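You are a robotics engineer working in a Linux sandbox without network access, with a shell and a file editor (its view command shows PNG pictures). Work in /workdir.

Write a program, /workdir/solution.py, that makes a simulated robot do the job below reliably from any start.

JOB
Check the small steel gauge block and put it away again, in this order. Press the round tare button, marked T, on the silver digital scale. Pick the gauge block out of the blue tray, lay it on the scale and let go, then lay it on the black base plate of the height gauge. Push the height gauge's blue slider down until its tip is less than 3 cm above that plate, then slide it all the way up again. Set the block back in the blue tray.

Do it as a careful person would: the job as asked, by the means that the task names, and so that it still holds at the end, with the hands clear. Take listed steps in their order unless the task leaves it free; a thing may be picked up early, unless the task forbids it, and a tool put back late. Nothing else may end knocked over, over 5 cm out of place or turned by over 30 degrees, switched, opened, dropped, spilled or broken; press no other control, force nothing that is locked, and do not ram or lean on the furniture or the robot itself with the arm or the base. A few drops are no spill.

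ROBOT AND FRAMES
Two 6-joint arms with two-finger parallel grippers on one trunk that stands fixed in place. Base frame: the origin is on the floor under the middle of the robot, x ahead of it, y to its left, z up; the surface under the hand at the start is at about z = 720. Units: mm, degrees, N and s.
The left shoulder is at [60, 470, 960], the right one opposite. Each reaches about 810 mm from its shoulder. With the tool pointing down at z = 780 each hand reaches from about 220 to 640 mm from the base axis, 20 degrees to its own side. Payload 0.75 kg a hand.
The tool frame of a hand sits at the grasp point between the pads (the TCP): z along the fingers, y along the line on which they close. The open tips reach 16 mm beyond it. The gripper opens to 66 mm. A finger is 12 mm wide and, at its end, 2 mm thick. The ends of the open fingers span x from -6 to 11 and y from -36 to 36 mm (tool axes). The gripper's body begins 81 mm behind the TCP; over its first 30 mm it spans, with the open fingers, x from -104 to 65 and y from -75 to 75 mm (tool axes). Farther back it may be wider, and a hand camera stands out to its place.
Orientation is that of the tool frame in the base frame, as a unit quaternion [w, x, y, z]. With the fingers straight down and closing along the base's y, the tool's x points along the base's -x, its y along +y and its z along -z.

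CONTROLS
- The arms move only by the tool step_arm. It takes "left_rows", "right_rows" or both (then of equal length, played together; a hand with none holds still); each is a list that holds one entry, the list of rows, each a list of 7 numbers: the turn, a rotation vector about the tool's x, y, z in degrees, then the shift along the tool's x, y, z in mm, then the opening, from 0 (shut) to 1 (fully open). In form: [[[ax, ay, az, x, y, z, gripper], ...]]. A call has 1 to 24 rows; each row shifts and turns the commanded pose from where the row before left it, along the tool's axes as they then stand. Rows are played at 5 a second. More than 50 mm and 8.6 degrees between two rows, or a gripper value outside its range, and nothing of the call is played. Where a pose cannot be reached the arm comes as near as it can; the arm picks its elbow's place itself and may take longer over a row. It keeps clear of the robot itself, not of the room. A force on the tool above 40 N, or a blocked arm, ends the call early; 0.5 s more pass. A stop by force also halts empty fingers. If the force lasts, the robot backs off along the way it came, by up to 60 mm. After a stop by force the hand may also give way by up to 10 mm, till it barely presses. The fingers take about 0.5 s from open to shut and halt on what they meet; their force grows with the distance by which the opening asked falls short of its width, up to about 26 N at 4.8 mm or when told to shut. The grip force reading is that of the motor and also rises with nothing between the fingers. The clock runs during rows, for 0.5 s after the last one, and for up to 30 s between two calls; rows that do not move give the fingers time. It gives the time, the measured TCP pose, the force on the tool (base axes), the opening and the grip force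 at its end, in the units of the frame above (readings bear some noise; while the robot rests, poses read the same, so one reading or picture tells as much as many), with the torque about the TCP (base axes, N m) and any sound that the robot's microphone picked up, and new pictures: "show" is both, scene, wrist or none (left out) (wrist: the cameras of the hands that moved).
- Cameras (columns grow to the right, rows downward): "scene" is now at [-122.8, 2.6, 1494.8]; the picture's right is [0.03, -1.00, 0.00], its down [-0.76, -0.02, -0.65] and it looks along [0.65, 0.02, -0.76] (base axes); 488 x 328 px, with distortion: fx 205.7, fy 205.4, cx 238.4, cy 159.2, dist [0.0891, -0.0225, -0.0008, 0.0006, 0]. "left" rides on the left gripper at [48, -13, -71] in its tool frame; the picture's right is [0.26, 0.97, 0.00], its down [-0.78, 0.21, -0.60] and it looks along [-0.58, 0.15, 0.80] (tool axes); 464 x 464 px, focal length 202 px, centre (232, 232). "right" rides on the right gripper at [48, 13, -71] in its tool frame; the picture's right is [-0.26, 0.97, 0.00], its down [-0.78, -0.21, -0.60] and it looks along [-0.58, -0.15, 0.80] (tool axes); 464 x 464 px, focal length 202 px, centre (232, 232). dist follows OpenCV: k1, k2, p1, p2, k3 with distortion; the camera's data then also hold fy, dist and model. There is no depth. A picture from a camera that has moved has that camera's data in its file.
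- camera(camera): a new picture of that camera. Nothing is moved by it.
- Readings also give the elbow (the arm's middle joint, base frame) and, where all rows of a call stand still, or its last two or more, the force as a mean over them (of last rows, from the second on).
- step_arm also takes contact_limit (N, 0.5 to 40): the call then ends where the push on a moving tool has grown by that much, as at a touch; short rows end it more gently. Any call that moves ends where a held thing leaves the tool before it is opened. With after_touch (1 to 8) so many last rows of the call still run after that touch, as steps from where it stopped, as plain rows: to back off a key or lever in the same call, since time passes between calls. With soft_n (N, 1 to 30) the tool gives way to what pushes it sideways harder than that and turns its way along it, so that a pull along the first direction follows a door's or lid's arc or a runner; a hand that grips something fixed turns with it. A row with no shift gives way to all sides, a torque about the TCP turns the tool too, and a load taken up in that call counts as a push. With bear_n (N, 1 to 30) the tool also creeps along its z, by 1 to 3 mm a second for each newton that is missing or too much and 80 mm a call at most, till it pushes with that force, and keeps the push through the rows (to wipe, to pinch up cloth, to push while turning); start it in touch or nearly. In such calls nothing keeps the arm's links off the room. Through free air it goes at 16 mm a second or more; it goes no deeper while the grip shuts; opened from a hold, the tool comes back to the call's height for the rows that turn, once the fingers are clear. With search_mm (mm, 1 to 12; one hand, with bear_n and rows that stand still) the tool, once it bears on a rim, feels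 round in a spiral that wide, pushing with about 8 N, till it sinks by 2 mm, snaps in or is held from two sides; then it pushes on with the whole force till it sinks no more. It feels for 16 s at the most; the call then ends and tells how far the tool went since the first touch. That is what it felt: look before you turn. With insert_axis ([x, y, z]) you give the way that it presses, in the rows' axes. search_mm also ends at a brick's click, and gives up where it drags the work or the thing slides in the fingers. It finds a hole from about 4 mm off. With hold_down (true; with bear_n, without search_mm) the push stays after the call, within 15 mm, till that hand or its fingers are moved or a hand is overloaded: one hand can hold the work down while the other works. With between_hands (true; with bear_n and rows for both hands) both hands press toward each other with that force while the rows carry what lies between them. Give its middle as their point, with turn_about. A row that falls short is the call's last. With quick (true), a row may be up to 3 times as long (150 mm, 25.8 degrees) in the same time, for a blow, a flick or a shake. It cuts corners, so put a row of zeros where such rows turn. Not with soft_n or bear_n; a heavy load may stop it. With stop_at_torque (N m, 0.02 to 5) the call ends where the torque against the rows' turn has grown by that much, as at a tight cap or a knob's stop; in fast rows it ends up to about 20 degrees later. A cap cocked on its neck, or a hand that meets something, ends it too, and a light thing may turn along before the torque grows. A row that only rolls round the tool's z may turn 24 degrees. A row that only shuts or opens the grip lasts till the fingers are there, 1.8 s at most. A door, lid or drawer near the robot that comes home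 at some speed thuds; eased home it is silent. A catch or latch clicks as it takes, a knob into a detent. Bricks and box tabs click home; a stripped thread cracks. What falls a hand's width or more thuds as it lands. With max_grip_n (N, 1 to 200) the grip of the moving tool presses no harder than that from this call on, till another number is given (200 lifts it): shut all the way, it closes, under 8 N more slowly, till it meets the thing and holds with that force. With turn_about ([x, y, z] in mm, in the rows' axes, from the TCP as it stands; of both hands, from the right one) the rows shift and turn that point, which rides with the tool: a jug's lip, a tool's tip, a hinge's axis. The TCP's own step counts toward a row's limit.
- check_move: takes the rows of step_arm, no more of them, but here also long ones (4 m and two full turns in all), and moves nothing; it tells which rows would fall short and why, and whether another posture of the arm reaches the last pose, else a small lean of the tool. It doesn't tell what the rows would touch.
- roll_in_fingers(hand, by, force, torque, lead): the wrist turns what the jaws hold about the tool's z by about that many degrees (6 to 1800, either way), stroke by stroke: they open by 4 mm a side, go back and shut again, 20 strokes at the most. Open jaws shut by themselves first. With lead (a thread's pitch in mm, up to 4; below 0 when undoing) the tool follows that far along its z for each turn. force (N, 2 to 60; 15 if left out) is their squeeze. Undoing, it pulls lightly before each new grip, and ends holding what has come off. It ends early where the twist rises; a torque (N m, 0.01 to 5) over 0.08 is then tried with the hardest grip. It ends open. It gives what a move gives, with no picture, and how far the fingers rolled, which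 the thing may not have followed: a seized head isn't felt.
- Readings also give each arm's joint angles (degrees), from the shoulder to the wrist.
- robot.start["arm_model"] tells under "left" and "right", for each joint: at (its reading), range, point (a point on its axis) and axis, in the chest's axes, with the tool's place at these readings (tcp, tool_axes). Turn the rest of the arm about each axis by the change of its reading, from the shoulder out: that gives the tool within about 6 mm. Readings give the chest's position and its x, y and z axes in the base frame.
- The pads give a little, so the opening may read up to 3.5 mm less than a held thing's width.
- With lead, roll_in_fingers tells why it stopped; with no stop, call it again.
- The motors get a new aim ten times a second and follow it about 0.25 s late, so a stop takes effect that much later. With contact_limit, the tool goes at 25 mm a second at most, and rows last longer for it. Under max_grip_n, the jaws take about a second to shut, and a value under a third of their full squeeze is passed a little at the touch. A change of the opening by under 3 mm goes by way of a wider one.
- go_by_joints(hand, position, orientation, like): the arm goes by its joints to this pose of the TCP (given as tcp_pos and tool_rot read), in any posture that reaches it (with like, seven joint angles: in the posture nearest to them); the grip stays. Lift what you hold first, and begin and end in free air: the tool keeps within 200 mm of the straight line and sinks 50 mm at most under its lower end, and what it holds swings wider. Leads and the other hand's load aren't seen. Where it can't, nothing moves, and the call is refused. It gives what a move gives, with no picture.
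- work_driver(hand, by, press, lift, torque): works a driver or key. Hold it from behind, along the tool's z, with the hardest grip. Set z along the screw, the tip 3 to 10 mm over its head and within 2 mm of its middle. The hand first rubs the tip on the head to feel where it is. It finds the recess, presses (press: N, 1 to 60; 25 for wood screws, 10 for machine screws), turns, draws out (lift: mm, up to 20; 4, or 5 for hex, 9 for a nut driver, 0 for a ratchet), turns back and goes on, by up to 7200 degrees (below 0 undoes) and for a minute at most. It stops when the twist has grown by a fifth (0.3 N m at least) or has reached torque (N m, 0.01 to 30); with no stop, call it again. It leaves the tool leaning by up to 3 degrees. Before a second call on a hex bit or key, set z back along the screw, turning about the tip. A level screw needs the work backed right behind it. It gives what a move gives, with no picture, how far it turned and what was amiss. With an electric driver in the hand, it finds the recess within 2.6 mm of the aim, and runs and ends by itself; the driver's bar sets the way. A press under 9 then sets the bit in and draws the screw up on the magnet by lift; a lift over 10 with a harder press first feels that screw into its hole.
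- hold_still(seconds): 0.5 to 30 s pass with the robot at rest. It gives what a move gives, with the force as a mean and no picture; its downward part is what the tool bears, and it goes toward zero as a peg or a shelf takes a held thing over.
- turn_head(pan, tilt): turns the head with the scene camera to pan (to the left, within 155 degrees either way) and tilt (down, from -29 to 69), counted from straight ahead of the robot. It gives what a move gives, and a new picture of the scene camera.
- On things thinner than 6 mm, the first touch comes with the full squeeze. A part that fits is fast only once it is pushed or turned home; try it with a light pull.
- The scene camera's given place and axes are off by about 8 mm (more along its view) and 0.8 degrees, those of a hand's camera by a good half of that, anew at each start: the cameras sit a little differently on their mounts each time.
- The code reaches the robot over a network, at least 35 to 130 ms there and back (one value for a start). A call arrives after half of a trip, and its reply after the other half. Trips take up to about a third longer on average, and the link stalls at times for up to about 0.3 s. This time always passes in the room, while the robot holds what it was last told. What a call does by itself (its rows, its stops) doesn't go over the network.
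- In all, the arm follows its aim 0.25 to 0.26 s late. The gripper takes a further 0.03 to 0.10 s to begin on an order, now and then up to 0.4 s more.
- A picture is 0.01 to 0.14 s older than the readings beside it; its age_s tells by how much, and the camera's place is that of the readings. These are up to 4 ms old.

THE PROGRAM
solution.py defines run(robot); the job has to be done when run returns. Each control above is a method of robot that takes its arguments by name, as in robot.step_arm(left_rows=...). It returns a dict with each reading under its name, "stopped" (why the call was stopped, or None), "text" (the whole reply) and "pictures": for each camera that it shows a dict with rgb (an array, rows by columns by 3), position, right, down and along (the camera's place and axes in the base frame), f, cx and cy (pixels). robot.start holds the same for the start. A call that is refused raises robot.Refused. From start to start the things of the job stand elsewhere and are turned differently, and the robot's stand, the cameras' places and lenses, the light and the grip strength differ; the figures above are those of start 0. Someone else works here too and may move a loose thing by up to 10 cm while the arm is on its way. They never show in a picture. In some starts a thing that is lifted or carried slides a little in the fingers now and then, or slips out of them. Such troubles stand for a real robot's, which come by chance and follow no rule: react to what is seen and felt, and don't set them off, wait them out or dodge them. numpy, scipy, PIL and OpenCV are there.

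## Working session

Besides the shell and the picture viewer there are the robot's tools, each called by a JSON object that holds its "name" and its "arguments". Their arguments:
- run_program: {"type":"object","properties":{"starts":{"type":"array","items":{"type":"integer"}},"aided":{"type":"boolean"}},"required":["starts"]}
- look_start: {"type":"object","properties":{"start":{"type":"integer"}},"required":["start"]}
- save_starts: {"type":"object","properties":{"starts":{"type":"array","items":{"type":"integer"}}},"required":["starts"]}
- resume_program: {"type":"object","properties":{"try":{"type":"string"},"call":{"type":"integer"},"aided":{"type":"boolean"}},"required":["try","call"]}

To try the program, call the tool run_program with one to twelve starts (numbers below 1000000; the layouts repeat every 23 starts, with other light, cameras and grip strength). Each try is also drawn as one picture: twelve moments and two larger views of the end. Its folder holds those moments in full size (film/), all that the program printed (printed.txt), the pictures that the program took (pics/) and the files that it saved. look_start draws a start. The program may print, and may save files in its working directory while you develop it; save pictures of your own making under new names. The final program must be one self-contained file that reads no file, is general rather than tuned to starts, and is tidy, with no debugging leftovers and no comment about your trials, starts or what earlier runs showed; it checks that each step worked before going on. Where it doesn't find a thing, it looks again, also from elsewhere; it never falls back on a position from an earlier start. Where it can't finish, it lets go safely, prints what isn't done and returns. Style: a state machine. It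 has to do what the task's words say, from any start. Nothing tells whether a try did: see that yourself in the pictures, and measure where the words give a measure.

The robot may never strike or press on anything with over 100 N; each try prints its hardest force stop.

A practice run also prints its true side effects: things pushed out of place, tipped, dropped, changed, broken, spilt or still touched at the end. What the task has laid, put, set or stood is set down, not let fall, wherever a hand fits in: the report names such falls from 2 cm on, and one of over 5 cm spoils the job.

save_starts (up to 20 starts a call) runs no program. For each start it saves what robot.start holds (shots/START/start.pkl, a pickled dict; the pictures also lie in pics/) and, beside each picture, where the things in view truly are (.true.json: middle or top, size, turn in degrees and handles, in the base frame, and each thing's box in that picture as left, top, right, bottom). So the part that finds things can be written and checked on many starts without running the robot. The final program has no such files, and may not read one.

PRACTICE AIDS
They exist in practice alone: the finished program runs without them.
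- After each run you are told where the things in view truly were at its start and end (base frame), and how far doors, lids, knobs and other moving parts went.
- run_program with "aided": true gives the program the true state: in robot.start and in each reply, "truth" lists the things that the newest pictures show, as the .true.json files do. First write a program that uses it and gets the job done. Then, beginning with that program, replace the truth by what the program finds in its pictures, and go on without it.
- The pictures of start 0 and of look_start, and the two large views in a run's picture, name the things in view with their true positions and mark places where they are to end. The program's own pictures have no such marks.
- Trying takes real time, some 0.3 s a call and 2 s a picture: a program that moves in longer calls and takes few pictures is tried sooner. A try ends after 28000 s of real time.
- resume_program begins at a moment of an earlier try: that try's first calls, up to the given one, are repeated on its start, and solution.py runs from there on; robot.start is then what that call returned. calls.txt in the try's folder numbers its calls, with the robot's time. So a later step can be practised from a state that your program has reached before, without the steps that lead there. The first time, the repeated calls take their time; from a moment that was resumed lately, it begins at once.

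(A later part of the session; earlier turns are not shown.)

```bash
cd /workdir; cat src/a_head.py src/d_vision.py; tail -5 runs/032_start9/calls.txt; cat dev/dbg.py | head -80
```

```text
"""Tare the scale, weigh and gauge the steel block, and put it back in its tray.

Things are found by fitting wire models of them to the edges in the pictures.  The same fit
tells how the hand really lies to the bench, so the arms' soft joints are made up for at each
look.  Poses are chosen by reach and clearance, and a state machine runs and checks the steps.
"""
import collections
import contextlib
import copy
import enum
import functools
import itertools
import math

import cv2
import numpy as np
from scipy.spatial.transform import Rotation

BENCH = 720.0
EX, EY, EZ = np.eye(3)


# ---------------------------------------------------------------- geometry

def turn(vector):
    """Rotation matrix of a rotation vector in degrees."""
    return cv2.Rodrigues(np.radians(np.asarray(vector, float)))[0]


def turn_vector(rot):
    return Rotation.from_matrix(rot).as_rotvec(degrees=True)


def yawed(angle):
    return turn(angle * EZ)


def wrap(angle, period=360.0):
    return (angle + period / 2) % period - period / 2


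def nearest_rotation(matrix):
    u, _, v = np.linalg.svd(matrix)
    return u @ v


def norm(vector):
    return float(np.linalg.norm(vector))


def span(reach, step):
    return np.arange(-int(reach / step), int(reach / step) + 1) * float(step)


def stages(start, end, step):
    return np.linspace(start, end, 1 + math.ceil(abs(end - start) / step))[1:]


def grid(*axes):
    return np.array(list(itertools.product(*axes)), float)


def axes_of(picture):
    return np.array([picture["right"], picture["down"], picture["along"]], float).T


class Pose:
    """Place and turn of a tool."""

    def __init__(self, place, rot):
        self.place = np.array(place, float)
        self.rot = rot

    def to_world(self, local):
        return np.asarray(local) @ self.rot.T + self.place

    def to_local(self, points):
        return (np.asarray(points) - self.place) @ self.rot

    def shifted(self, vector):
        return Pose(self.place + vector, self.rot)

    def raised(self, height):
        return self.shifted(height * EZ)

    def backed(self, distance):
        return self.shifted(-distance * self.rot[:, 2])

    def line_to(self, other, step, degrees=7.0):
        """Evenly spaced poses on the straight way to another one."""
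        shift, twist = other.place - self.place, turn_vector(other.rot @ self.rot.T)
        count = max(1, math.ceil(norm(shift) / step), math.ceil(norm(twist) / degrees))
        return [Pose(self.place + shift * i / count, turn(twist * i / count) @ self.rot) for i in range(1, count + 1)]


# ---------------------------------------------------------------- vision

CHANCE = 0.2
BINS = 16
DIRECTIONS = [(math.cos(2 * math.pi * i / BINS), math.sin(2 * math.pi * i / BINS)) for i in range(BINS)]


def stroke(cos, sin, half):
    """A line kernel."""
    way = np.rint([half * cos, half * sin]).astype(int)
    return cv2.line(np.zeros((2 * half + 1,) * 2, np.uint8), tuple(half - way), tuple(half + way), 1)


def strength(across, along, kind):
    """How much of an edge of that kind the steps in (light, blue, green) make, from 0 to 1."""
    if kind == ANY:
        across, along = (np.sqrt(a[0] ** 2 + 1.7 * a[1] ** 2 + 4 * a[2] ** 2) for a in (across, along))
    else:
        across, along = (sum(w * c for w, c in zip(CONTRAST[kind], a) if w) for a in (across, along))
    step = np.maximum(across - 0.8 * np.abs(along) - 0.008, 0)
    return step / (step + 0.035)


def ramp(value, zero, one):
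    return np.clip((value - zero) / (one - zero), 0, 1)


class View:
    """A picture with its camera; level holds the turns about x and y and the rise that set it right."""

    def __init__(self, picture, rot, eye, pivot, blind=None):
        rgb = np.asarray(picture["rgb"])
        self.f = float(picture["f"])
        self.centre = np.array([picture["cx"] - 0.5, picture["cy"] - 0.5])
        if "dist" in picture:
            lens = np.array([[self.f, 0, self.centre[0]], [0, picture.get("fy", self.f), self.centre[1]], [0, 0, 1]])
            ideal = lens.copy()
            ideal[1, 1] = self.f
            rgb = cv2.undistort(rgb, lens, np.asarray(picture["dist"], float), None, ideal)
        self.rgb = rgb
        self.height, self.width = rgb.shape[:2]
        red, green, blue = cv2.split(np.log(cv2.GaussianBlur(rgb.astype(np.float32), (0, 0), 0.7) + 12))
        chroma = [cv2.GaussianBlur(c, (0, 0), 0.7) for c in (blue - red, green - (red + blue) / 2)]
        self.channels = [(red + green + blue) / 3] + chroma
        self.gx = np.array([cv2.Sobel(c, cv2.CV_32F, 1, 0, scale=1 / 8) for c in self.channels])
        self.gy = np.array([cv2.Sobel(c, cv2.CV_32F, 0, 1, scale=1 / 8) for c in self.channels])
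        self.clear = np.zeros((self.height, self.width), bool)
        self.clear[3:-3, 3:-3] = True
        if blind is not None:
            self.clear &= ~blind
        self.rot, self.eye, self.pivot = rot, eye, pivot
        self.level = np.zeros(3)
        self.strengths, self.maps = None, {}

    def camera(self, level=None):
        level = self.level if level is None else level
        tip = turn([level[0], level[1], 0])
        return tip @ self.rot, self.pivot + tip @ (self.eye - self.pivot) + level[2] * EZ

    def pixels(self, points, level=None):
        rot, eye = self.camera(level)
        local = (points - eye) @ rot
        return self.f * local[..., :2] / np.maximum(local[..., 2:], 1) + self.centre

    def sample(self, image, pixels):
        col, row = np.rint(np.clip(pixels, 0, [self.width - 1, self.height - 1])).astype(int).T
        return image[row, col].T

    def shows(self, pixels):
        return self.sample(self.clear, pixels)

    def telling(self):
        """The pixels that can tell of an edge: in sight, and not washed out by glare."""
        light = self.channels[0]
        glare = light > max(np.percentile(light, 99.5) - 0.035, math.log(215))
        return self.clear & (cv2.erode(glare.astype(np.uint8), np.ones((5, 5))) == 0)

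    def apart_from(self, things):
        """The same view, in which the edges of these things tell of nothing else."""
        taken = np.zeros(self.clear.shape, np.uint8)
        for thing in things:
            index = self.matches(thing, None, [other for other in things if other is not thing], 1.0)[0]
            middles = thing.to_world(thing.edge_places()[index])
            ways = 5 * thing.model.edges["along"][index] @ yawed(thing.yaw).T
            for middle, way in zip(middles, ways):
                start, end = np.rint(self.pixels(np.array([middle - way, middle + way]))).astype(int).tolist()
                cv2.line(taken, start, end, 1, round(2 + 2.5 * self.f / norm(middle - self.eye)))
        other = copy.copy(self)
        other.telling, other.maps = self.telling & (taken == 0), {}
        return other

    def sight(self, thing, shifts, level=None, keep=slice(None)):
        """For each shift of the thing and each edge point: pixel, outward normal, kind, facing."""
        rot, eye = self.camera(level)
        edges = thing.model.edges[keep]
        into = (yawed(thing.yaw).T @ rot).astype(np.float32)
        at = (thing.edge_places()[keep] @ into + (thing.place - eye) @ rot).astype(np.float32)
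        shifts = (shifts @ rot).astype(np.float32)

        def dot(vectors):
            return shifts @ vectors.T + (at * vectors).sum(1)

        along = edges["along"] @ into
        x, y, z = (shifts[:, None, i] + at[:, i] for i in range(3))
        side = np.sign(dot(np.cross(edges["out"] @ into, along)))
        normal_x = side * (along[:, 1] * z - along[:, 2] * y)
        normal_y = side * (along[:, 2] * x - along[:, 0] * z)
        front1, front2 = dot(edges["face1"] @ into) < 0, dot(edges["face2"] @ into) < 0
        kind = np.where(edges["flat"] | (front1 != front2), edges["kind"], ANY)
        zoom = self.f / np.maximum(z, 1)
        centre = self.centre.astype(np.float32)
        return x * zoom + centre[0], y * zoom + centre[1], normal_x, normal_y, kind, (front1 | front2) & (z > 15)

    def strength_maps(self, slack):
        """Edge strength by kind and direction, as found within slack pixels; -1 where blind."""
        if self.strengths is None:
            self.strengths = np.empty((len(CONTRAST), BINS, self.height, self.width), np.float32)
            for i, (cos, sin) in enumerate(DIRECTIONS):
                across, along = -(cos * self.gx + sin * self.gy), cos * self.gy - sin * self.gx
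                smear = stroke(-sin, cos, 2)
                for kind in range(len(CONTRAST)):
                    found = strength(across, along, kind) * self.clear
                    self.strengths[kind, i] = cv2.filter2D(found, -1, smear / smear.sum())
        if slack not in self.maps:
            self.maps[slack] = np.array([[np.where(self.telling, cv2.dilate(found, stroke(*way, slack)), -1)
                                          for found, way in zip(kind, DIRECTIONS)] for kind in self.strengths])
        return self.maps[slack]

    def surfaces(self):
        """How much each pixel looks like each kind of surface, with the room taken as grey."""
        light, blue, green = (c - np.median(c[self.clear]) for c in self.channels)
        slope = np.hypot(self.gx[0], self.gy[0])
        plain = ramp(slope, 0.09, 0.04) * ramp(np.abs(blue), 0.28, 0.16)
        return {"blue plastic": ramp(blue, 0.16, 0.28) * ramp(green, -0.045, -0.025),
                "steel": plain * ramp(light, -0.55, -0.1), "stone": plain * ramp(light, 0.7, 0.35),
                "polish": ramp(slope, 0.2, 0.08) * ramp(green, 0.07, 0.04) * ramp(blue, -0.6, -0.4)}

    def likeness(self, thing, shifts=np.zeros((1, 3))):
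        """How far the thing's plain faces look as they should, at each shift."""
        result = np.ones(len(shifts))
        for points, surface in thing.model.faces:
            pixels = self.pixels(thing.to_world(points) + shifts[:, None])
            shown = self.shows(pixels)
            result *= (self.sample(self.surfaces[surface], pixels) * shown).sum(1) / np.maximum(shown.sum(1), 3)
        return result

    def rate(self, thing, shifts, level, slack):
        """Mean edge strength of the thing at each shift, lowered where some of it is out of sight."""
        keep = slice(None, None, 1 + len(thing.model.edges) // 130)
        col, row, normal_x, normal_y, kind, facing = self.sight(thing, shifts, level, keep)
        direction = np.rint(np.arctan2(normal_y, normal_x) * (BINS / 2 / math.pi)).astype(np.int32) % BINS
        col = np.clip(col + 0.5, 0, self.width - 1).astype(np.int32)
        row = np.clip(row + 0.5, 0, self.height - 1).astype(np.int32)
        found = self.strength_maps(slack).ravel()[((kind * BINS + direction) * self.height + row) * self.width + col]
        seen = facing & (found >= 0)
        return (found * seen).sum(1) / (0.4 * seen.sum(1) + 0.6 * facing.sum(1) + 0.08 * seen.shape[1])

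    def search(self, guess, shifts, turns, levels, slack, count, by_surface=False):
        """The likeliest few (thing, level) among these shifts and turns of a guess and these levels."""
        tries = list(itertools.product(turns, levels))
        rates = np.array([self.rate(guess.moved(dyaw=angle), shifts, level, slack) for angle, level in tries])
        if by_surface:
            rates *= np.array([self.likeness(guess.moved(dyaw=angle), shifts) for angle, _ in tries])
        apart = 0.1 * np.ptp(guess.model.edges["at"][:, :2], axis=0).max()
        found = []
        while len(found) < count and rates.max() > 0:
            i, j = np.unravel_index(rates.argmax(), rates.shape)
            angle, level = tries[i]
            found.append((guess.moved(shifts[j, 0], shifts[j, 1], angle), level))
            alike = [abs(wrap(a - angle, guess.model.symmetry)) < 15 and norm(lv - level) < 0.1 for a, lv in tries]
            rates[np.ix_(alike, np.linalg.norm(shifts - shifts[j], axis=1) < apart)] = 0
        return found

    def edges_near(self, pixels, normals, grain, kinds, reach):
        """For each point the strongest edge within reach grains along its normal, and its strength."""
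        steps = span(reach + 1, 0.5)
        tangents = normals[:, ::-1] * [-1, 1]
        line = pixels[:, None] + steps[None, :, None] * (grain * normals)[:, None]
        lines = [(line + aside * tangents[:, None]).astype(np.float32) for aside in (-1.5, 0, 1.5)]
        gx, gy = (np.array([sum(cv2.remap(c, at, None, cv2.INTER_LINEAR) for at in lines) / 3 for c in slope])
                  for slope in (self.gx, self.gy))
        across, along = -(normals[:, :1] * gx + normals[:, 1:] * gy), normals[:, :1] * gy - normals[:, 1:] * gx
        found = self.shows(line).astype(float)
        for kind in set(kinds):
            found[kinds == kind] *= strength(across[:, kinds == kind], along[:, kinds == kind], kind)
        left, mid, right = found[:, :-2], found[:, 1:-1], found[:, 2:]
        peak = mid * (mid >= left) * (mid >= right)
        best = (np.arange(len(pixels)), (peak * np.exp(-0.5 * (steps[1:-1] / reach) ** 2)).argmax(1))
        finer = 0.25 * (right - left)[best] / np.maximum((2 * mid - left - right)[best], 1e-6)
        return pixels + (steps[1:-1][best[1]] + np.clip(finer, -0.25, 0.25))[:, None] * grain * normals, peak[best]

    def matches(self, thing, level, others, reach):
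        """The thing's edge points in sight: index, normal per grain, matching pixel, strength.

        A grain is a pixel, or close by as many pixels as the model's own error makes.
        """
        col, row, normal_x, normal_y, kind, facing = (a[0] for a in self.sight(thing, np.zeros((1, 3)), level))
        pixels, normals = np.stack([col, row], 1), np.stack([normal_x, normal_y], 1)
        points, eye = thing.to_world(thing.edge_places()), self.camera(level)[1]
        index = np.flatnonzero(facing & self.sample(self.telling, pixels))
        for other in [thing] + others:
            index = index[~other.hides(points[index], eye)]
        normals = normals[index] / np.maximum(np.linalg.norm(normals[index], axis=1, keepdims=True), 1e-9)
        if not len(index):
            return index, normals, normals, np.zeros(0)
        grain = np.maximum(thing.model.error * self.f / np.linalg.norm(points[index] - eye, axis=1, keepdims=True), 1)
        return (index, normals / grain) + self.edges_near(pixels[index], normals, grain, kind[index], reach)

    def fit(self, guesses, spreads, level, level_spread, reaches, others=()):
        """Fit things (x, y, yaw, travel) and the level together; returns both, with scores."""
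        spread = np.concatenate([level_spread, *spreads]) + 1e-3
        change = np.r_[level - self.level, np.zeros(4 * len(guesses))]

        def moved(change):
            return [g.moved(*change[3 + 4 * i:7 + 4 * i]) for i, g in enumerate(guesses)], self.level + change[:3]

        def match_all(reach):
            things, level = moved(change)
            return [self.matches(t, level, [o for o in things if o is not t] + list(others), reach) for t in things]

        for reach in reaches:
            found = match_all(reach)

            def misses(change):
                things, level = moved(change)
                return np.concatenate([((self.pixels(t.to_world(t.edge_places()[index]), level) - to) * normals).sum(1)
                                       for t, (index, normals, to, _) in zip(things, found)])

            miss = misses(change)
            slopes = np.array([(misses(change + 0.01 * e) - miss) / 0.01 for e in np.eye(len(change))]).T
            step = robust_step(miss, slopes, np.concatenate([f[3] for f in found]), reach, change, spread)
            change = change + step
        things, level = moved(change)
        for thing, (index, _, _, found) in zip(things, match_all(1.0)):
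            thing.seen = len(index) / len(thing.model.edges)
            thing.score = found.sum() / (len(index) + 0.04 * len(thing.model.edges))
            thing.evidence = (found - CHANCE).sum() / len(thing.model.edges)
        return things, level

    def share(self, thing, level, index):
        """How much of what faces the camera these edge points make."""
        return len(index) / max(self.sight(thing, np.zeros((1, 3)), level)[-1].sum(), 1)

    def proof(self, thing, level):
        """A stricter score, for wide searches: each side of the thing must show, and its faces look right."""
        index, _, _, found = self.matches(thing, level, [], 1.0)
        out = thing.model.edges["out"][index]
        sides = np.rint(np.arctan2(out[:, 1], out[:, 0]) / (math.pi / 2)).astype(int) % 4
        counts = np.bincount(sides, minlength=4)
        weights = np.minimum(counts, 10) + 1e-6
        mean = np.exp(np.average(np.log(np.bincount(sides, found, 4) / np.maximum(counts, 1) + 0.05), weights=weights))
        return (mean - 0.05) * math.sqrt(self.share(thing, level, index)) * self.likeness(thing)[0]

    def block_proof(self, block, level, others):
        """The same for a block: each edge must show, above all those of its outline, and end at its corners."""
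        index, normals, _, found = self.matches(block, level, others, 1.0)
        if len(index) < 3:
            return 0.0
        edges = block.model.edges[index]
        edge = np.unique(edges["out"], axis=0, return_inverse=True)[1].ravel()

        def mean(values):
            return np.bincount(edge, values) / np.bincount(edge)

        ways = 2 * edges["along"] * block.model.half
        before, own, after = (self.pixels(block.to_world(edges["at"] + i * ways), level) for i in (-1, 0, 1))
        beyond = np.maximum(*(mean(self.edges_near(at, normals, 1, edges["kind"], 1.0)[1]) for at in (before, after)))
        to_eye = block.to_local(self.camera(level)[1]) - edges["at"]
        outline = (to_eye * edges["face1"]).sum(1) * (to_eye * edges["face2"]).sum(1) < 0
        weights = np.minimum(mean(np.linalg.norm(after - own, axis=1)), 15) * (0.4 + 0.6 * mean(outline))
        rate = np.exp(np.average(np.log(np.maximum(mean(found) - 0.5 * beyond, 0) + 0.05), weights=weights)) - 0.05
        return rate * self.share(block, level, index) * self.likeness(block)[0]


def robust_step(miss, slopes, trust, reach, change, spread):
    """A least-squares step that discounts stray edges and is held back by the prior spreads."""
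    step = np.zeros(len(change))
    for width in (0.8, 0.5, 0.35, 0.35):
        weight = 0.5 * trust / (1 + ((miss + slopes @ step) / (width * reach + 0.2)) ** 2) ** 2 / max(1, reach / 3)
        normal = slopes.T @ (slopes * weight[:, None]) + np.diag(spread ** -2.0)
        step = -np.linalg.solve(normal, slopes.T @ (weight * miss) + change / spread ** 2)
    return step
106 222.2 s step_arm
107 223.0 s step_arm
108 251.7 s step_arm
109 252.7 s step_arm
110 253.5 s step_arm
import sys as _sys
_N=[0]
def _wrap(cls,name,after):
    f=getattr(cls,name)
    def g(self,*a,**k):
        pre=(dict(self.things),self.block,self.support,a[0].level.copy()) if cls is Bench else None
        t0=_tm.process_time(); r=f(self,*a,**k); after(self,a,r,pre,_tm.process_time()-t0); return r
    setattr(cls,name,g)
_V=[]
def _enc(t): return None if t is None else ([k for k,m in list(MODELS.items())+list(enumerate(BLOCK_LIES)) if m is t.model][0],*t.place,t.yaw,t.travel)
def _shot(kind):
    def after(b,a,r,pre,dt):
        if kind=='tr' and a[1].model in BLOCK_LIES: return
        if kind=='sb' and not r and _sys._getframe(3).f_code.co_name=='g' and _sys._getframe(2).f_code.co_name=='find_block': return
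        v=a[0]; _N[0]+=1; tag=f'{_N[0]:02d}{kind}'
        t={'sv':lambda:b.things[a[1]],'tr':lambda:r,'sl':lambda:b.things['gauge'],'fb':lambda:b.block,'sb':lambda:b.block,'ov':lambda:r}[kind]()
        ok=bool(r) if isinstance(r,(bool,np.bool_)) else r is not None
        say(' ',tag,'OK' if ok else 'FAIL',*((_enc(t)[0],t.score,t.seen,t.place,t.yaw,t.travel) if t and ok else ()),'lv',v.level,b.support if kind in('fb','sb') else '',f'{dt:.1f}s')
        things=b.all()+[b.block]
        if kind=='tr' and r: things=[x for x in things if x is not a[1]]+[r]
        if kind=='ov': things=[r]
        _draw(v,things,tag)
        _V.append(dict(tag=tag,rgb=v.rgb,f=v.f,centre=v.centre,rot=v.rot,eye=v.eye,pivot=v.pivot,clear=np.packbits(v.clear),level=pre[3],things={k:_enc(t) for k,t in pre[0].items()},block=_enc(pre[1]),support=pre[2],
            args=[_enc(x) if isinstance(x,Thing) else x for x in a[1:]],result=_enc(t) if ok else None,level_after=v.level,call=len(_R.log)-1))
    return after
for _n,_k in (('survey','sv'),('track','tr'),('measure_slider','sl'),('find_block','fb'),('spot_block','sb'),('overview','ov')): _wrap(Bench,_n,_shot(_k))
def _st(h,a,r,pre,dt):
    R=h.reply; s=h.side; x=[l for l in R['text'].split('\n') if not l.startswith(('t:','left_','right_','chest','head','left joints','right joints','stops so far'))]
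    say(f'   #{len(_R.log)-1}',s[0],R['t'],len(a[0]),h.pose.place,'miss',(h.pose.place-a[0][-1].place) if a[0] else '','F',R[s+'_contact_force'],'w',h.width,R[s+'_finger_force'],'j',R[s+'_joint angles'][1],*[l[:130] for l in x])
_wrap(Hand,'follow',_st)
for _n in ('find','tare','pick','drag','lay','check','tip','slide_down','slide_up','clear','recover','seek_block'):
    def _mk(n):
        f=getattr(Job,n)
        def g(self):
            say('==',n,self.step,'call',len(_R.log)-1)
            try: return f(self)
            except Trouble as e: say('!!',str(e)); raise
        setattr(Job,n,g)
    _mk(_n)
for _n in ('plan_press','plan_pull','plan_fork'):
    def _mk(n):
        f=globals()[n]
        def g(*a):
            t0=_tm.process_time(); r=f(*a); say(' ',n,r[0].side,*r[1:],f'{_tm.process_time()-t0:.1f}s'); return r
        globals()[n]=g
    _mk(_n)
_best=Carries.best
def _g(c,b):
    r=_best(c,b)
    if b is c.bench.block: say('  carry',r[0],r[1] and r[1].side,*r[2:])
    return r
Carries.best=_g
_sink=Hand.sink
def _f(h,goal,*a,**k):
    r=_sink(h,goal,*a,**k); say('  sink',r,'miss',h.pose.place-goal.place); return r
Hand.sink=_f
_cp=changed_places
def changed_places(before,after,centre):
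    r=list(_cp(before,after,centre)); _N[0]+=1; say('  %02dch'%_N[0],centre,'->',*r)
    old, new = (view.channels[0] - np.median(view.channels[0]) for view in (before, after))
    change = cv2.GaussianBlur(np.maximum(np.maximum(new - cv2.dilate(old, None), cv2.erode(old, None) - new), 0),(0,0),1.5)
    im=cv2.resize(np.vstack([after.rgb[:,:,::-1],np.dstack([np.clip(change*2500,0,255).astype(np.uint8)]*3)]),None,fx=2,fy=2)
    for i,p in enumerate(r):
        u=after.pixels(p)
        for dy in(0,after.height): cv2.circle(im,(int(u[0]*2),int((u[1]+dy)*2)),16,[(0,255,0),(0,255,255),(0,0,255)][i],1)
    cv2.imwrite('%02dch.jpg'%_N[0],im); _pk.dump([(dict(rgb=v.rgb,f=v.f,cx=v.centre[0]+.5,cy=v.centre[1]+.5),v.rot,v.eye,v.clear) for v in(before,after)]+[centre],open('%02dch.pkl'%_N[0],'wb'))
    return r
def run(robot):
    global _R
    _R=Rec(robot)
    try: Job(_R).run()
    finally:
        for n,k,r in _R.log[1:]: r.pop('pictures',None)
        _R.dump(); _pk.dump(_V,open('views.pkl','wb'))
```

```bash
cd /workdir; free -m; ulimit -a | egrep 'mem|cpu|file size'; cat /sys/fs/cgroup/memory.max /sys/fs/cgroup/memory.peak /sys/fs/cgroup/memory.events 2>/dev/null; dmesg 2>/dev/null | tail -5; ls -la --time-style=full-iso runs/032_start9 | tail -14; ls runs/032_start9/pics | tail -4; df -h /workdir /tmp; du -sh runs; cat dev/rec.py; cat dev/x_drop.py
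```

```text
               total        used        free      shared  buff/cache   available
Mem:            3984         349        3188          13         678        3635
Swap:              0           0           0
core file size              (blocks, -c) 0
file size                   (blocks, -f) unlimited
max locked memory           (kbytes, -l) 8192
max memory size             (kbytes, -m) unlimited
cpu time                   (seconds, -t) unlimited
virtual memory              (kbytes, -v) unlimited
-rw-r--r--   1 agent agent  147888 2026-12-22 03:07:13.408224990 +0000 25sv.jpg
-rw-r--r--   1 agent agent  147922 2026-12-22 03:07:17.676224990 +0000 26fb.jpg
-rw-r--r--   1 agent agent  135652 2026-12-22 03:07:30.688224990 +0000 27fb.jpg
-rw-r--r--   1 agent agent  140302 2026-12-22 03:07:40.852224990 +0000 28fb.jpg
-rw-r--r--   1 agent agent  146660 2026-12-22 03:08:13.816224990 +0000 29sv.jpg
-rw-r--r--   1 agent agent  148331 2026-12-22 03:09:05.716224990 +0000 30sb.jpg
-rw-r--r--   1 agent agent  141312 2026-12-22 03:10:20.472224990 +0000 31sv.jpg
-rw-r--r--   1 agent agent    2170 1970-01-01 00:00:00.000000000 +0000 calls.txt
drwxr-xr-x   2 agent agent    4096 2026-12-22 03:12:30.836224990 +0000 film
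-rw-r--r--   1 agent agent 1172862 1970-01-01 00:00:00.000000000 +0000 film.png
drwxr-xr-x   2 agent agent    4096 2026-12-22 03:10:17.577641784 +0000 pics
-rw-r--r--   1 agent agent     136 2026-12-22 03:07:59.352224990 +0000 printed.txt
-rw-r--r--   1 agent agent   90693 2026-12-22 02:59:22.291493212 +0000 solution.py
-rw-r--r--   1 agent agent   13609 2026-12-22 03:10:20.400224990 +0000 trace.txt
129_left.json
129_left.png
134_left.json
134_left.png
Filesystem      Size  Used Avail Use% Mounted on
/dev/vda        252G  8.3G   73G  11% /
/dev/vda        252G  8.3G   73G  11% /
6.8G	runs

# ---- development only: recording
import pickle as _pk, time as _tm
class Rec:
    def __init__(s,robot): s._r=robot; s.log=[('start',{},robot.start)]; s.start=robot.start; s.Refused=robot.Refused
    def __getattr__(s,n):
        f=getattr(s._r,n)
        def g(**k):
            r=f(**k); s.log.append((n,k,r)); return r
        return g
    def dump(s): _pk.dump(s.log,open('log.pkl','wb'))
def _draw(v,things,name):
    s=2; im=cv2.resize(np.ascontiguousarray(v.rgb[:,:,::-1]),None,fx=s,fy=s,interpolation=cv2.INTER_CUBIC)
    things=[t for t in things if t]
    for t in things:
        i,n,to,f=v.matches(t,None,[o for o in things if o is not t],1.0)
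        for u,ff in zip(v.pixels(t.to_world(t.edge_places()[i])),f): cv2.circle(im,tuple(np.rint((u+.5)*s-.5).astype(int)),1,(0,255,0) if ff>.3 else (0,0,255),-1)
    cv2.imwrite(name+'.jpg',np.ascontiguousarray(im[::-1,::-1]) if v.width==v.height else im)
_F=None
def say(*a):
    global _F
    _F=_F or open('trace.txt','w')
    print(*[np.round(x,1).tolist() if isinstance(x,np.ndarray) else round(float(x),2) if isinstance(x,(float,np.floating)) else x for x in a],file=_F,flush=True)
import random as _rnd
STEPS[1:]=[("scale",State.PICK,"scale"),("gauge",State.PICK,"gauge"),("tray",State.PICK,"tray"),("clear",State.CLEAR,None)]
_J=[]; _done=collections.Counter()
_init=Job.__init__
def _i(self,robot): _init(self,robot); _J.append(self); _rnd.seed(str(robot.start['left_tcp_pos'])+str(robot.start['right_tcp_pos'])+str(robot.start['left_contact_force']))
Job.__init__=_i
_move=Hand.move
def _m(h,path,rest=1):
    j=_J[0]
    if h.laden and len(path)>5 and _done[j.step]<1 and norm((path[-1].place-h.pose.place)[:2])>60:
        _done[j.step]+=1; k=_rnd.randint(0,len(path)-1); k=min(k,20); path=path[:k+2]
        poses=[h.read]+[h.as_read(p) for p in path]
        rows=[[*map(float,[*turn_vector(a.rot.T@b.rot),*a.to_local(b.place)]),0.0 if i<k else (h.width+14)/66] for i,(a,b) in enumerate(zip(poses,poses[1:]))][:24]
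        h.note(h.robot.step_arm(**{f'{h.side}_rows':[rows+[rows[-1][6:] and [0]*6+[(h.width+14)/66]]][:24]}))
        say('  DROP',k,h.pose.place); h.set_opening(0)
        raise Trouble('the block slipped out of the fingers')
    return _move(h,path,rest)
Hand.move=_m
```

```bash
cd /workdir; cat src/b_models.py src/e_camera.py src/f_arm.py src/g_hand.py
```

```text
# ---------------------------------------------------------------- models of the things

# What sets the inside of an outline off from its outside: weights of (light, blue, green).
ANY, BLUE, DARK, PALE = range(4)
CONTRAST = [None, (0, 1, 0), (-0.6, 0, 0), (0.1, -0.7, 0)]
EDGE = np.dtype([("at", "3f4"), ("along", "3f4"), ("out", "3f4"), ("face1", "3f4"), ("face2", "3f4"),
                 ("kind", "i4"), ("flat", "?"), ("slides", "?")])


def edge_points(at, along, out, face1, face2, kind, flat=False):
    edges = np.zeros(len(at), EDGE)
    for name, value in zip(EDGE.names, (at, along, out, face1, face2, kind, flat)):
        edges[name] = value
    return edges


def rounded(centre, u, v, half_u, half_v, radius, step):
    """Points and outward directions round a rectangle with rounded corners."""
    points, outs = [], []
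    for a, b, half_a, half_b in ((u, v, half_u, half_v), (v, -u, half_v, half_u),
                                 (-u, -v, half_u, half_v), (-v, u, half_v, half_u)):
        count = round(2 * (half_b - radius) / step)
        for i in range(count):
            points.append(a * half_a + b * (half_b - radius) * ((2 * i + 1) / count - 1))
            outs.append(a)
        count = round(math.pi / 2 * radius / step)
        for i in range(count):
            angle = (i + 0.5) / count * math.pi / 2
            outs.append(a * math.cos(angle) + b * math.sin(angle))
            points.append(a * (half_a - radius) + b * (half_b - radius) + radius * outs[-1])
    return np.add(centre, points), np.array(outs)


def mark(centre, u, v, half_u, half_v, radius, kind, step):
    """The outline of something printed on a face."""
    at, out = rounded(centre, u, v, half_u, half_v, radius, step)
    face = np.cross(u, v)
    return edge_points(at, np.cross(face, out), out, face, face, kind, True)


def rim(centre, half_x, half_y, radius, kind, step, up=1):
    """The level edge round the top (up 1) or the foot (up -1) of a body."""
    at, out = rounded(centre, EX, EY, half_x, half_y, radius, step)
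    return edge_points(at, np.cross(EZ, out), out + up * EZ, out, up * EZ, kind)


def cuboid(centre, half, kind, step):
    parts = [rim(np.add(centre, up * half[2] * EZ), half[0], half[1], 0, kind, step, up) for up in (1, -1)]
    count = round(2 * half[2] / step)
    for sx, sy in itertools.product((1, -1), repeat=2):
        at = [np.add(centre, np.multiply(half, (sx, sy, (2 * i + 1) / count - 1))) for i in range(count)]
        if at:
            parts.append(edge_points(at, EZ, sx * EX + sy * EY, sx * EX, sy * EY, kind))
    return np.concatenate(parts)


def sliding(edges):
    edges["slides"] = True
    return edges


class Model:
    """Edges, solid boxes (centre, half size, slides) and plain faces (points, surface) of a thing."""

    def __init__(self, edges, boxes, faces=(), symmetry=360, error=0.0):
        self.edges = np.concatenate(edges)
        self.boxes = boxes
        self.faces = faces
        self.symmetry = symmetry
        self.error = error


class Thing:
    """A model standing level at a place; travel is how far its sliding part is down."""

    def __init__(self, model, x, y, yaw, z=BENCH, travel=0.0):
        self.model = model
        self.place = np.array([x, y, z], float)
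        self.yaw = yaw
        self.travel = travel
        self.score = self.seen = self.evidence = 0.0

    def moved(self, dx=0.0, dy=0.0, dyaw=0.0, dtravel=0.0):
        return Thing(self.model, self.place[0] + dx, self.place[1] + dy, self.yaw + dyaw,
                     self.place[2], self.travel + dtravel)

    def to_world(self, local):
        return np.asarray(local) @ yawed(self.yaw).T + self.place

    def to_local(self, points):
        return (points - self.place) @ yawed(self.yaw)

    def edge_places(self):
        edges = self.model.edges
        return edges["at"] - np.outer(edges["slides"], self.travel * EZ)

    def boxes(self):
        for centre, half, slides in self.model.boxes:
            yield np.subtract(centre, slides * self.travel * EZ), np.array(half, float)

    def distance(self, points):
        """Distance of each point from the solid parts, below 0 inside."""
        local = self.to_local(points)
        nearest = np.full(local.shape[:-1], np.inf)
        for centre, half in self.boxes():
            gap = np.abs(local - centre) - half
            outside = np.linalg.norm(np.maximum(gap, 0), axis=-1)
            nearest = np.minimum(nearest, outside + np.minimum(gap.max(-1), 0))
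        return nearest

    def hides(self, points, eye):
        """Which points have a solid part between them and the eye."""
        start = self.to_local(points)
        way = self.to_local(eye) - start
        way[np.abs(way) < 1e-6] = 1e-6
        hidden = np.zeros(len(points), bool)
        for centre, half in self.boxes():
            half = np.maximum(half - 1.5, 0.3)
            low, high = (centre - half - start) / way, (centre + half - start) / way
            enter, leave = np.minimum(low, high).max(1), np.maximum(low, high).min(1)
            hidden |= (enter < leave) & (enter < 1) & (enter * np.linalg.norm(way, axis=1) > 4)
        return hidden


TRAY_FLOOR, TRAY_RIM, PAN_TOP, PLATE_TOP = 4.0, 35.0, 18.0, 40.0
BUTTON = np.array([-86.0, -55.3, 21.0])
TAB, TAB_HALF = np.array([62.0, -50.0, 192.0]), (13.0, 13.5, 6.0)
TIP, STROKE = np.array([8.0, 0.0, 130.0]), 90.0

TRAY = Model(
    [rim((0, 0, TRAY_RIM), 72.5, 57, 8.5, BLUE, 7), rim((0, 0, 1), 70.8, 55.2, 7.5, BLUE, 9, -1)],
    [((s * 71, 0, 17.5), (1.5, 57.5, 17.5), 0) for s in (1, -1)]
    + [((0, s * 56, 17.5), (72.5, 1.5, 17.5), 0) for s in (1, -1)] + [((0, 0, 2), (72, 57, 2), 0)],
    [(grid((-50, 0, 50), (-38, 38), [25]), "blue plastic")], 180)
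SCALE = Model(
    [rim((0, 0, 17.5), 110, 84.8, 20.3, ANY, 11), mark((-86.2, 0, PAN_TOP), EX, EY, 12.1, 30.5, 0, ANY, 6.2),
     mark(BUTTON - 2 * EZ, EX, EY, 9, 9, 9, DARK, 3.5)],
    [((0, 0, 9), (110, 85, 9), 0)],
    [(grid((-48, -10, 30, 70), (-55, 0, 55), [PAN_TOP]), "steel")])
GAUGE = Model(
    [cuboid((0, 0, 20), (90, 85, 20), ANY, 13.1), rim((67.7, 0, 52.7), 20, 29, 0, DARK, 8),
     rim((67.7, 0, PLATE_TOP), 20, 29, 0, DARK, 8, -1), cuboid((66.3, 0, 162), (5.2, 12, 108), ANY, 13)[-68:],
     cuboid((66.3, 0, 277), (10, 16, 1.8), DARK, 8), sliding(cuboid((62, 0, 193), (19, 32.8, 29), BLUE, 7)),
     sliding(mark((41.5, 0, 198.8), EZ, EY, 10.4, 27.7, 0, PALE, 5)), sliding(cuboid(TAB, TAB_HALF, ANY, 6))],
    [((0, 0, 20), (90, 85, 20), 0), ((67.7, 0, 46), (20, 29, 6), 0), ((66.3, 0, 160), (5.2, 12, 119), 0),
     ((62, 0, 193), (19, 32.8, 29), 1), ((22, 0, 168), (22, 5, 5), 1), ((8, 0, 148), (4, 4, 18), 1),
     (TAB, TAB_HALF, 1)],
    [(grid((-60, -25, 10), (-55, 0, 55), [PLATE_TOP]), "stone")], error=1.0)


def block_model(half):
    centre = half[2] * EZ
    top = grid((-0.65, -0.35, 0.35, 0.65), (-0.45, 0, 0.45), [2]) * half
    model = Model([cuboid(centre, half, ANY, 2.5)], [(centre, half, 0)], [(top, "polish")], symmetry=180)
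    model.half = np.array(half)
    return model


BLOCK = block_model((17.5, 10, 4.5))
BLOCK_LIES = [BLOCK, block_model((17.5, 4.5, 10)), block_model((10, 4.5, 17.5))]
MODELS = {"tray": TRAY, "scale": SCALE, "gauge": GAUGE}
# Where a block can lie on each thing: middle and half size of the whole top, and of the part meant for it.
TOPS = {"tray": ((0, 0, TRAY_FLOOR), (70, 55)), "scale": ((0, 0, PAN_TOP), (115, 90)),
        "gauge": ((0, 0, PLATE_TOP), (95, 90))}
BEDS = {"tray": TOPS["tray"], "scale": ((18, 0, PAN_TOP), (70, 73)), "gauge": ((-27, 0, PLATE_TOP), (60, 75))}


# ---------------------------------------------------------------- the hand cameras

def finger_outline(width, eye):
    """The outline of both fingers as a hand camera sees it, in the tool frame."""
    parts = []
    for side in (1, -1):
        corners = np.array([(-16.1, 4.2, -30), (-0.5, 0, 16), (10, 0, 16), (15.5, 15.7, -15)])
        corners = (corners + (width / 2 + 0.15) * EY) * (1, side, 1)
        for start, end, count in zip(corners, corners[1:], (16, 5, 12)):
            at = start + np.outer((np.arange(count) + 0.5) / count, end - start)
            parts.append(edge_points(at, (end - start) / norm(end - start), at - corners.mean(0),
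                                     eye - at, eye - at, DARK, True))
    return Model(parts, [])


class Mount:
    """Where a camera sits on its hand, in the tool frame."""

    FINGER_HULLS = ([(-1, -1, 17), (11, -1, 17), (11, 3, 17), (-26, 4, -55), (-26, 30, -55), (19, 22, -28),
                     (19, 3, -28)],
                    [(19, 3, -24), (19, 28, -24), (26, 3, -42), (26, 32, -42), (-26, 4, -55), (-26, 32, -55),
                     (-26, 4, -80), (-26, 32, -80), (22, 4, -78), (22, 32, -78)])

    def __init__(self, picture, pose):
        self.rot = nearest_rotation(pose.rot.T @ axes_of(picture))
        self.eye = pose.to_local(picture["position"])
        self.given = self.rot, self.eye, self.eye
        self.score = 0.0

    def measure(self, picture, width):
        """Take the camera's turn and place from the open fingers, if this picture shows them best."""
        view = View(picture, *self.given)
        guess = Thing(finger_outline(width, view.eye), 0, 0, 0, 0)
        shifts = grid(span(12, 1.5), span(12, 1.5), [0])
        tries = view.search(guess, shifts, [0], grid([0], [0], span(12, 3)), 3, 8)
        fits = [view.fit([g], [(6, 6, 0.4, 0)], level, (0.4, 0.4, 6), (5, 3, 2, 1.5, 1.5)) for g, level in tries]
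        (fingers,), level = max(fits, key=lambda fit: fit[0][0].score, default=([guess], None))
        if fingers.score > max(self.score, 0.4):
            rot, eye = view.camera(level)
            self.rot, self.eye, self.score = yawed(-fingers.yaw) @ rot, fingers.to_local(eye), fingers.score

    def blind(self, picture, width, laden):
        """The pixels that the fingers and their load cover."""
        hulls = [(np.array(hull) + width / 2 * EY) * (1, side, 1) for hull in self.FINGER_HULLS for side in (1, -1)]
        if laden:
            hulls.append(PAD + grid((-22, 22), (-width / 2 - 2, width / 2 + 2), (-14, 14)))
        mask = np.zeros(np.shape(picture["rgb"])[:2], np.uint8)
        for hull in hulls:
            local = (hull - self.eye) @ self.rot
            pixels = picture["f"] * local[:, :2] / np.maximum(local[:, 2:], 2) + (picture["cx"], picture["cy"])
            cv2.fillConvexPoly(mask, cv2.convexHull(pixels.astype(np.int32)), 1)
        return cv2.dilate(mask, np.ones((5, 5))) > 0


# ---------------------------------------------------------------- reach and clearance

UPPER_ARM, FOREARM, HAND_LENGTH, FULL_OPENING = 305.8, 300.0, 199.8, 66.0
TOOL_ON_WRIST = np.array([[0, 0, 1], [0, 1, 0], [-1, 0, 0]], float)
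PAD = np.array([4.7, 0, 12.0])
FINGERTIP = np.array([4.7, 0, 16.0])
TIP_CORNERS = np.array([(-0.5, 0, 16), (10.2, 0, 16)])
PLATFORM = Thing(Model([np.zeros(0, EDGE)], [((-125, 0, 420), (300, 620, 415), 0)]), 0, 0, 0, 0)
CLUTTER_TOP = BENCH + 32


def pointing(heading, tilt, roll=0):
    """Tool axes with the fingers down, then swung out by tilt toward the heading."""
    return yawed(heading) @ turn(-tilt * EY) @ np.diag([-1.0, 1, -1]) @ yawed(roll)


@functools.lru_cache(maxsize=None)
def hand_points(opening):
    """Points all over the outside of a hand, in the tool frame."""
    sections = np.array([[(-0.5, 0, 16), (-0.5, 2, 16), (10, 0, 16), (10, 2, 16)],
                         [(-19, 4, -38), (-19, 22, -38), (22, 3, -38), (22, 27, -38)],
                         [(-26, 4, -80), (-26, 32, -80), (26, 4, -80), (26, 32, -80)]])
    finger = np.vstack([*np.linspace(sections[0], sections[1], 7), *np.linspace(sections[1], sections[2], 4)[1:]])
    finger = finger + opening / 2 * EY
    return np.vstack([finger, finger * (1, -1, 1), grid((38, 52, 65), (-25, 0, 25), (-58, -75, -95)),
                      grid(span(34, 17), span(75, 15), [-81]), grid((-34, 34), span(75, 25), [-111]),
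                      grid((-104, -87, -70, -52), span(34, 17), [-100]), grid([-104], (-30, 0, 30), (-130, -160)),
                      grid((-45, 45), (-45, 45), (-140, -170, -200, -230))])


def clearances(points, things, floor):
    return np.min([points[:, 2] - floor] + [thing.distance(points) for thing in [PLATFORM, *things]], axis=0)


class Arm:
    """Joints here are heading, slopes of upper arm and forearm, and the wrist's twist, bend and roll."""

    def __init__(self, side):
        self.shoulder = np.array([60.0, 470.0 if side == "left" else -470.0, 960.0])

    def joints(self, pose):
        way = pose.backed(HAND_LENGTH).place - self.shoulder
        reach = norm(way)
        heading, slope = math.degrees(math.atan2(way[1], way[0])), math.degrees(math.asin(way[2] / reach))
        above, below = (math.degrees(math.acos(np.clip((a * a + reach * reach - b * b) / (2 * a * reach), -1, 1)))
                        for a, b in ((UPPER_ARM, FOREARM), (FOREARM, UPPER_ARM)))
        hand = turn((slope - below) * EY) @ yawed(-heading) @ pose.rot @ TOOL_ON_WRIST.T
        wrist = (math.atan2(hand[1, 0], -hand[2, 0]), math.acos(np.clip(hand[0, 0], -1, 1)),
                 math.atan2(hand[0, 1], hand[0, 2]))
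        return np.array([heading, slope + above, slope - below, *np.degrees(wrist)])

    def elbow_and_wrist(self, joints):
        elbow = self.shoulder + UPPER_ARM * yawed(joints[0]) @ turn(-joints[1] * EY) @ EX
        return elbow, elbow + FOREARM * yawed(joints[0]) @ turn(-joints[2] * EY) @ EX

    def pose(self, joints):
        heading, _, slope, twist, bend, roll = joints
        rot = yawed(heading) @ turn(-slope * EY) @ turn(twist * EX) @ turn(bend * EY) @ turn(roll * EX)
        return Pose(self.elbow_and_wrist(joints)[1] + HAND_LENGTH * rot[:, 0], rot @ TOOL_ON_WRIST)

    @staticmethod
    def spare(joints):
        """Degrees left to the nearest joint limit or straight joint."""
        heading, upper, fore, twist, bend, roll = joints
        return min(130 - abs(heading), upper - 9.5, (upper - fore - 20) / 2, 155 - upper + fore,
                   170 - abs(twist), bend - 12, 123 - bend, 170 - abs(roll))

    def swing(self, start, end, step):
        """Poses from one to another with all joints turning evenly."""
        first, last = self.joints(start), self.joints(end)
        count = max(len(start.line_to(end, 0.8 * step)), math.ceil(np.abs(last - first).max() / 6))
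        return [self.pose(joints) for joints in np.linspace(first, last, count + 1)[1:]]

    def within_reach(self, pose):
        """The pose drawn in level toward the shoulder as far as needed."""
        way = pose.backed(HAND_LENGTH).place - self.shoulder
        excess = norm(way[:2]) - math.sqrt(max(565 ** 2 - way[2] ** 2, 0))
        return pose.shifted(-max(excess, 0) * way * (1, 1, 0) / norm(way[:2]))


# ---------------------------------------------------------------- a hand

class Trouble(Exception):
    """A step did not go as it should."""


class Hand:
    """One arm and gripper; its poses are the readings set right by the level of its last look."""

    def __init__(self, robot, side):
        self.robot, self.side = robot, side
        self.arm = Arm(side)
        self.level = np.zeros(3)
        self.opening = FULL_OPENING
        self.laden = False
        self.note(robot.start)
        self.mount = Mount(robot.start["pictures"][side], self.read)

    def note(self, reply):
        self.reply = reply
        w, x, y, z = reply[f"{self.side}_tool_rot"]
        self.read = Pose(reply[f"{self.side}_tcp_pos"], Rotation.from_quat([x, y, z, w]).as_matrix())
        self.width = reply[f"{self.side}_grip_width"]
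        self.finger_force = reply[f"{self.side}_finger_force"]
        self.upward_force = reply[f"{self.side}_contact_force"][2]
        self.clicked = "click" in str(reply.get("heard"))

    @property
    def pose(self):
        return Pose(self.read.place + self.level[2] * EZ, turn(self.level * (1, 1, 0)) @ self.read.rot)

    def as_read(self, pose):
        return Pose(pose.place - self.level[2] * EZ, turn(self.level * (-1, -1, 0)) @ pose.rot)

    def joints(self, pose):
        return self.arm.joints(self.as_read(pose))

    def follow(self, path, rest=1, **options):
        """Play a path of poses, then some rows at rest; returns why it was cut short, or None."""
        poses = [self.read] + [self.as_read(pose) for pose in path]
        steps = [[*turn_vector(a.rot.T @ b.rot), *a.to_local(b.place)] for a, b in zip(poses, poses[1:])]
        rows = [[*map(float, step), self.opening / FULL_OPENING] for step in steps + [[0] * 6] * rest]
        for first in range(0, len(rows), 24):
            self.note(self.robot.step_arm(**{f"{self.side}_rows": [rows[first:first + 24]]}, **options))
            if self.reply["stopped"]:
                break
        return self.reply["stopped"]

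    def move(self, path, rest=1):
        stopped = self.follow(path, rest)
        if self.laden and self.width < 5:
            raise Trouble("the block slipped out of the fingers")
        if stopped:
            raise Trouble(f"the {self.side} arm was stopped: {stopped}")

    def settle(self, pose, across, upright=6.0, step=25):
        """Go straight to a pose, and correct until the readings are that near to it."""
        for _ in range(6):
            miss, twist = pose.place - self.pose.place, turn_vector(pose.rot @ self.pose.rot.T)
            if norm(miss[:2]) < across and abs(miss[2]) < upright and norm(twist) < 2.5:
                return
            self.move(self.pose.line_to(pose, step))
        if norm(pose.place - self.pose.place) > across + upright + 6:
            raise Trouble(f"the {self.side} hand did not get to its place")

    def sink(self, goal, beyond, push, click=False):
        """Sink in short steps on the upright line through the goal, and at most that far beyond it.

        Ends at a touch: when the force has grown by push, the tool stays behind its command, or it clicks.
        Returns how far the tool then trails its command, or None if it met nothing.
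        """
        trail, free = 0.0, 6.0
        while (left := self.pose.place[2] - goal.place[2]) > -beyond:
            aim = goal.raised(left - np.clip(left / 2, 2.5, 6))
            self.move([aim])
            short = self.pose.place[2] - aim.place[2]
            trail = max(short + (trail if short > 1 else 0), 0) if self.upward_force > 2 else 0
            if self.upward_force > free + push or trail > push + (1 if left < 4 else 12) or (click and self.clicked):
                return trail
            if short < 1 and left > 6:
                free = max(free, self.upward_force)
        return None

    def ease(self, trail):
        """Take the press off what the tool bears on."""
        self.move([self.pose.raised(trail + 3)])

    def set_opening(self, opening):
        self.opening = opening
        self.follow([], rest=4)

    def picture(self):
        self.follow([], show="wrist")
        return self.reply["pictures"][self.side]

    def measure_mount(self):
        self.mount.measure(self.picture(), self.width)

    def view(self):
        picture = self.picture()
        view = View(picture, self.read.rot @ self.mount.rot, self.read.to_world(self.mount.eye), self.read.place,
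                    self.mount.blind(picture, self.width, self.laden))
        view.level = self.level
        return view

    def outline(self, pose, opening):
        """Points on the hand and along the underside of the forearm."""
        elbow, wrist = self.arm.elbow_and_wrist(self.arm.joints(pose))
        return np.vstack([pose.to_world(hand_points(round(opening))), np.linspace(elbow, wrist, 8) - 45 * EZ])

    def strain(self, poses, things, opening):
        """How ill these working poses suit the arm: 0 is at ease, infinite is out of the question."""
        spare = min(self.arm.spare(self.joints(pose)) for pose in poses)
        if spare < 1:
            return math.inf
        room = math.inf
        for pose in poses:
            points = self.outline(pose, opening)
            far = np.linalg.norm(pose.to_local(points) * (1, 0, 1) - FINGERTIP, axis=1)
            room = min(room, (clearances(points, things, BENCH) * 80 / np.clip(far, 1, 80))[far > 25].min())
        if room < 4:
            return math.inf
        return (max(10 - spare, 0) / 5) ** 2 + (max(25 - room, 0) / 10) ** 2

    def route(self, goal, things):
        """The most direct way to a pose that keeps clear of the things."""
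        start, step = self.pose, 25 if self.laden else 42
        tall = max(things, key=lambda thing: thing.model.edges["at"][:, 2].max(), default=PLATFORM)

        def room(pose):
            return clearances(self.outline(pose, max(self.opening, self.width)), things, CLUTTER_TOP).min()

        def via(pose, back, height):
            away = (pose.place - tall.place) * (1, 1, 0)
            return self.arm.within_reach(pose.raised(height - pose.place[2]).shifted(back * away / max(norm(away), 1)))

        def margin(path):
            joints = np.array([self.joints(pose) for pose in [start] + path])
            if np.abs(np.diff(joints, axis=0)).max() > 25:
                return -math.inf
            if min(map(self.arm.spare, joints)) < min(self.arm.spare(joints[0]), 0):
                return -math.inf
            return min(room(pose) - min(25, *(r - 2 + 0.25 * norm(pose.place - end.place) for end, r in ends))
                       for pose in path)

        def paths(first):
            yield line(first, goal)
            top = max(first.place[2], goal.place[2])
            for lift, back in sorted(itertools.product((0, 30, 80, 160, 290), (0, 60, 130)), key=sum):
                a, b = via(first, back, top + lift), via(goal, back, top + lift)
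                for legs, middle in ((line, line), (line, swing), (swing, swing)):
                    yield legs(first, a) + middle(a, b) + legs(b, goal)

        line, swing = (functools.partial(way, step=step) for way in (Pose.line_to, self.arm.swing))
        ends = [(start, room(start)), (goal, room(goal))]
        way_out = line(start, start.backed(90))
        best, best_margin = None, -12
        for path in itertools.chain(paths(start), (way_out + path for path in paths(way_out[-1]))):
            found = margin(path)
            if found >= 0:
                return path
            if found > best_margin:
                best, best_margin = path, found
        if best is None:
            raise Trouble(f"there is no clear way for the {self.side} hand")
        return best

    def travel(self, goal, things):
        path = self.route(goal, things)
        self.move([pose for a, b in zip([self.pose] + path, path) for pose in a.line_to(b, 48, 8.4)])
        self.settle(goal, 10, 12)
```

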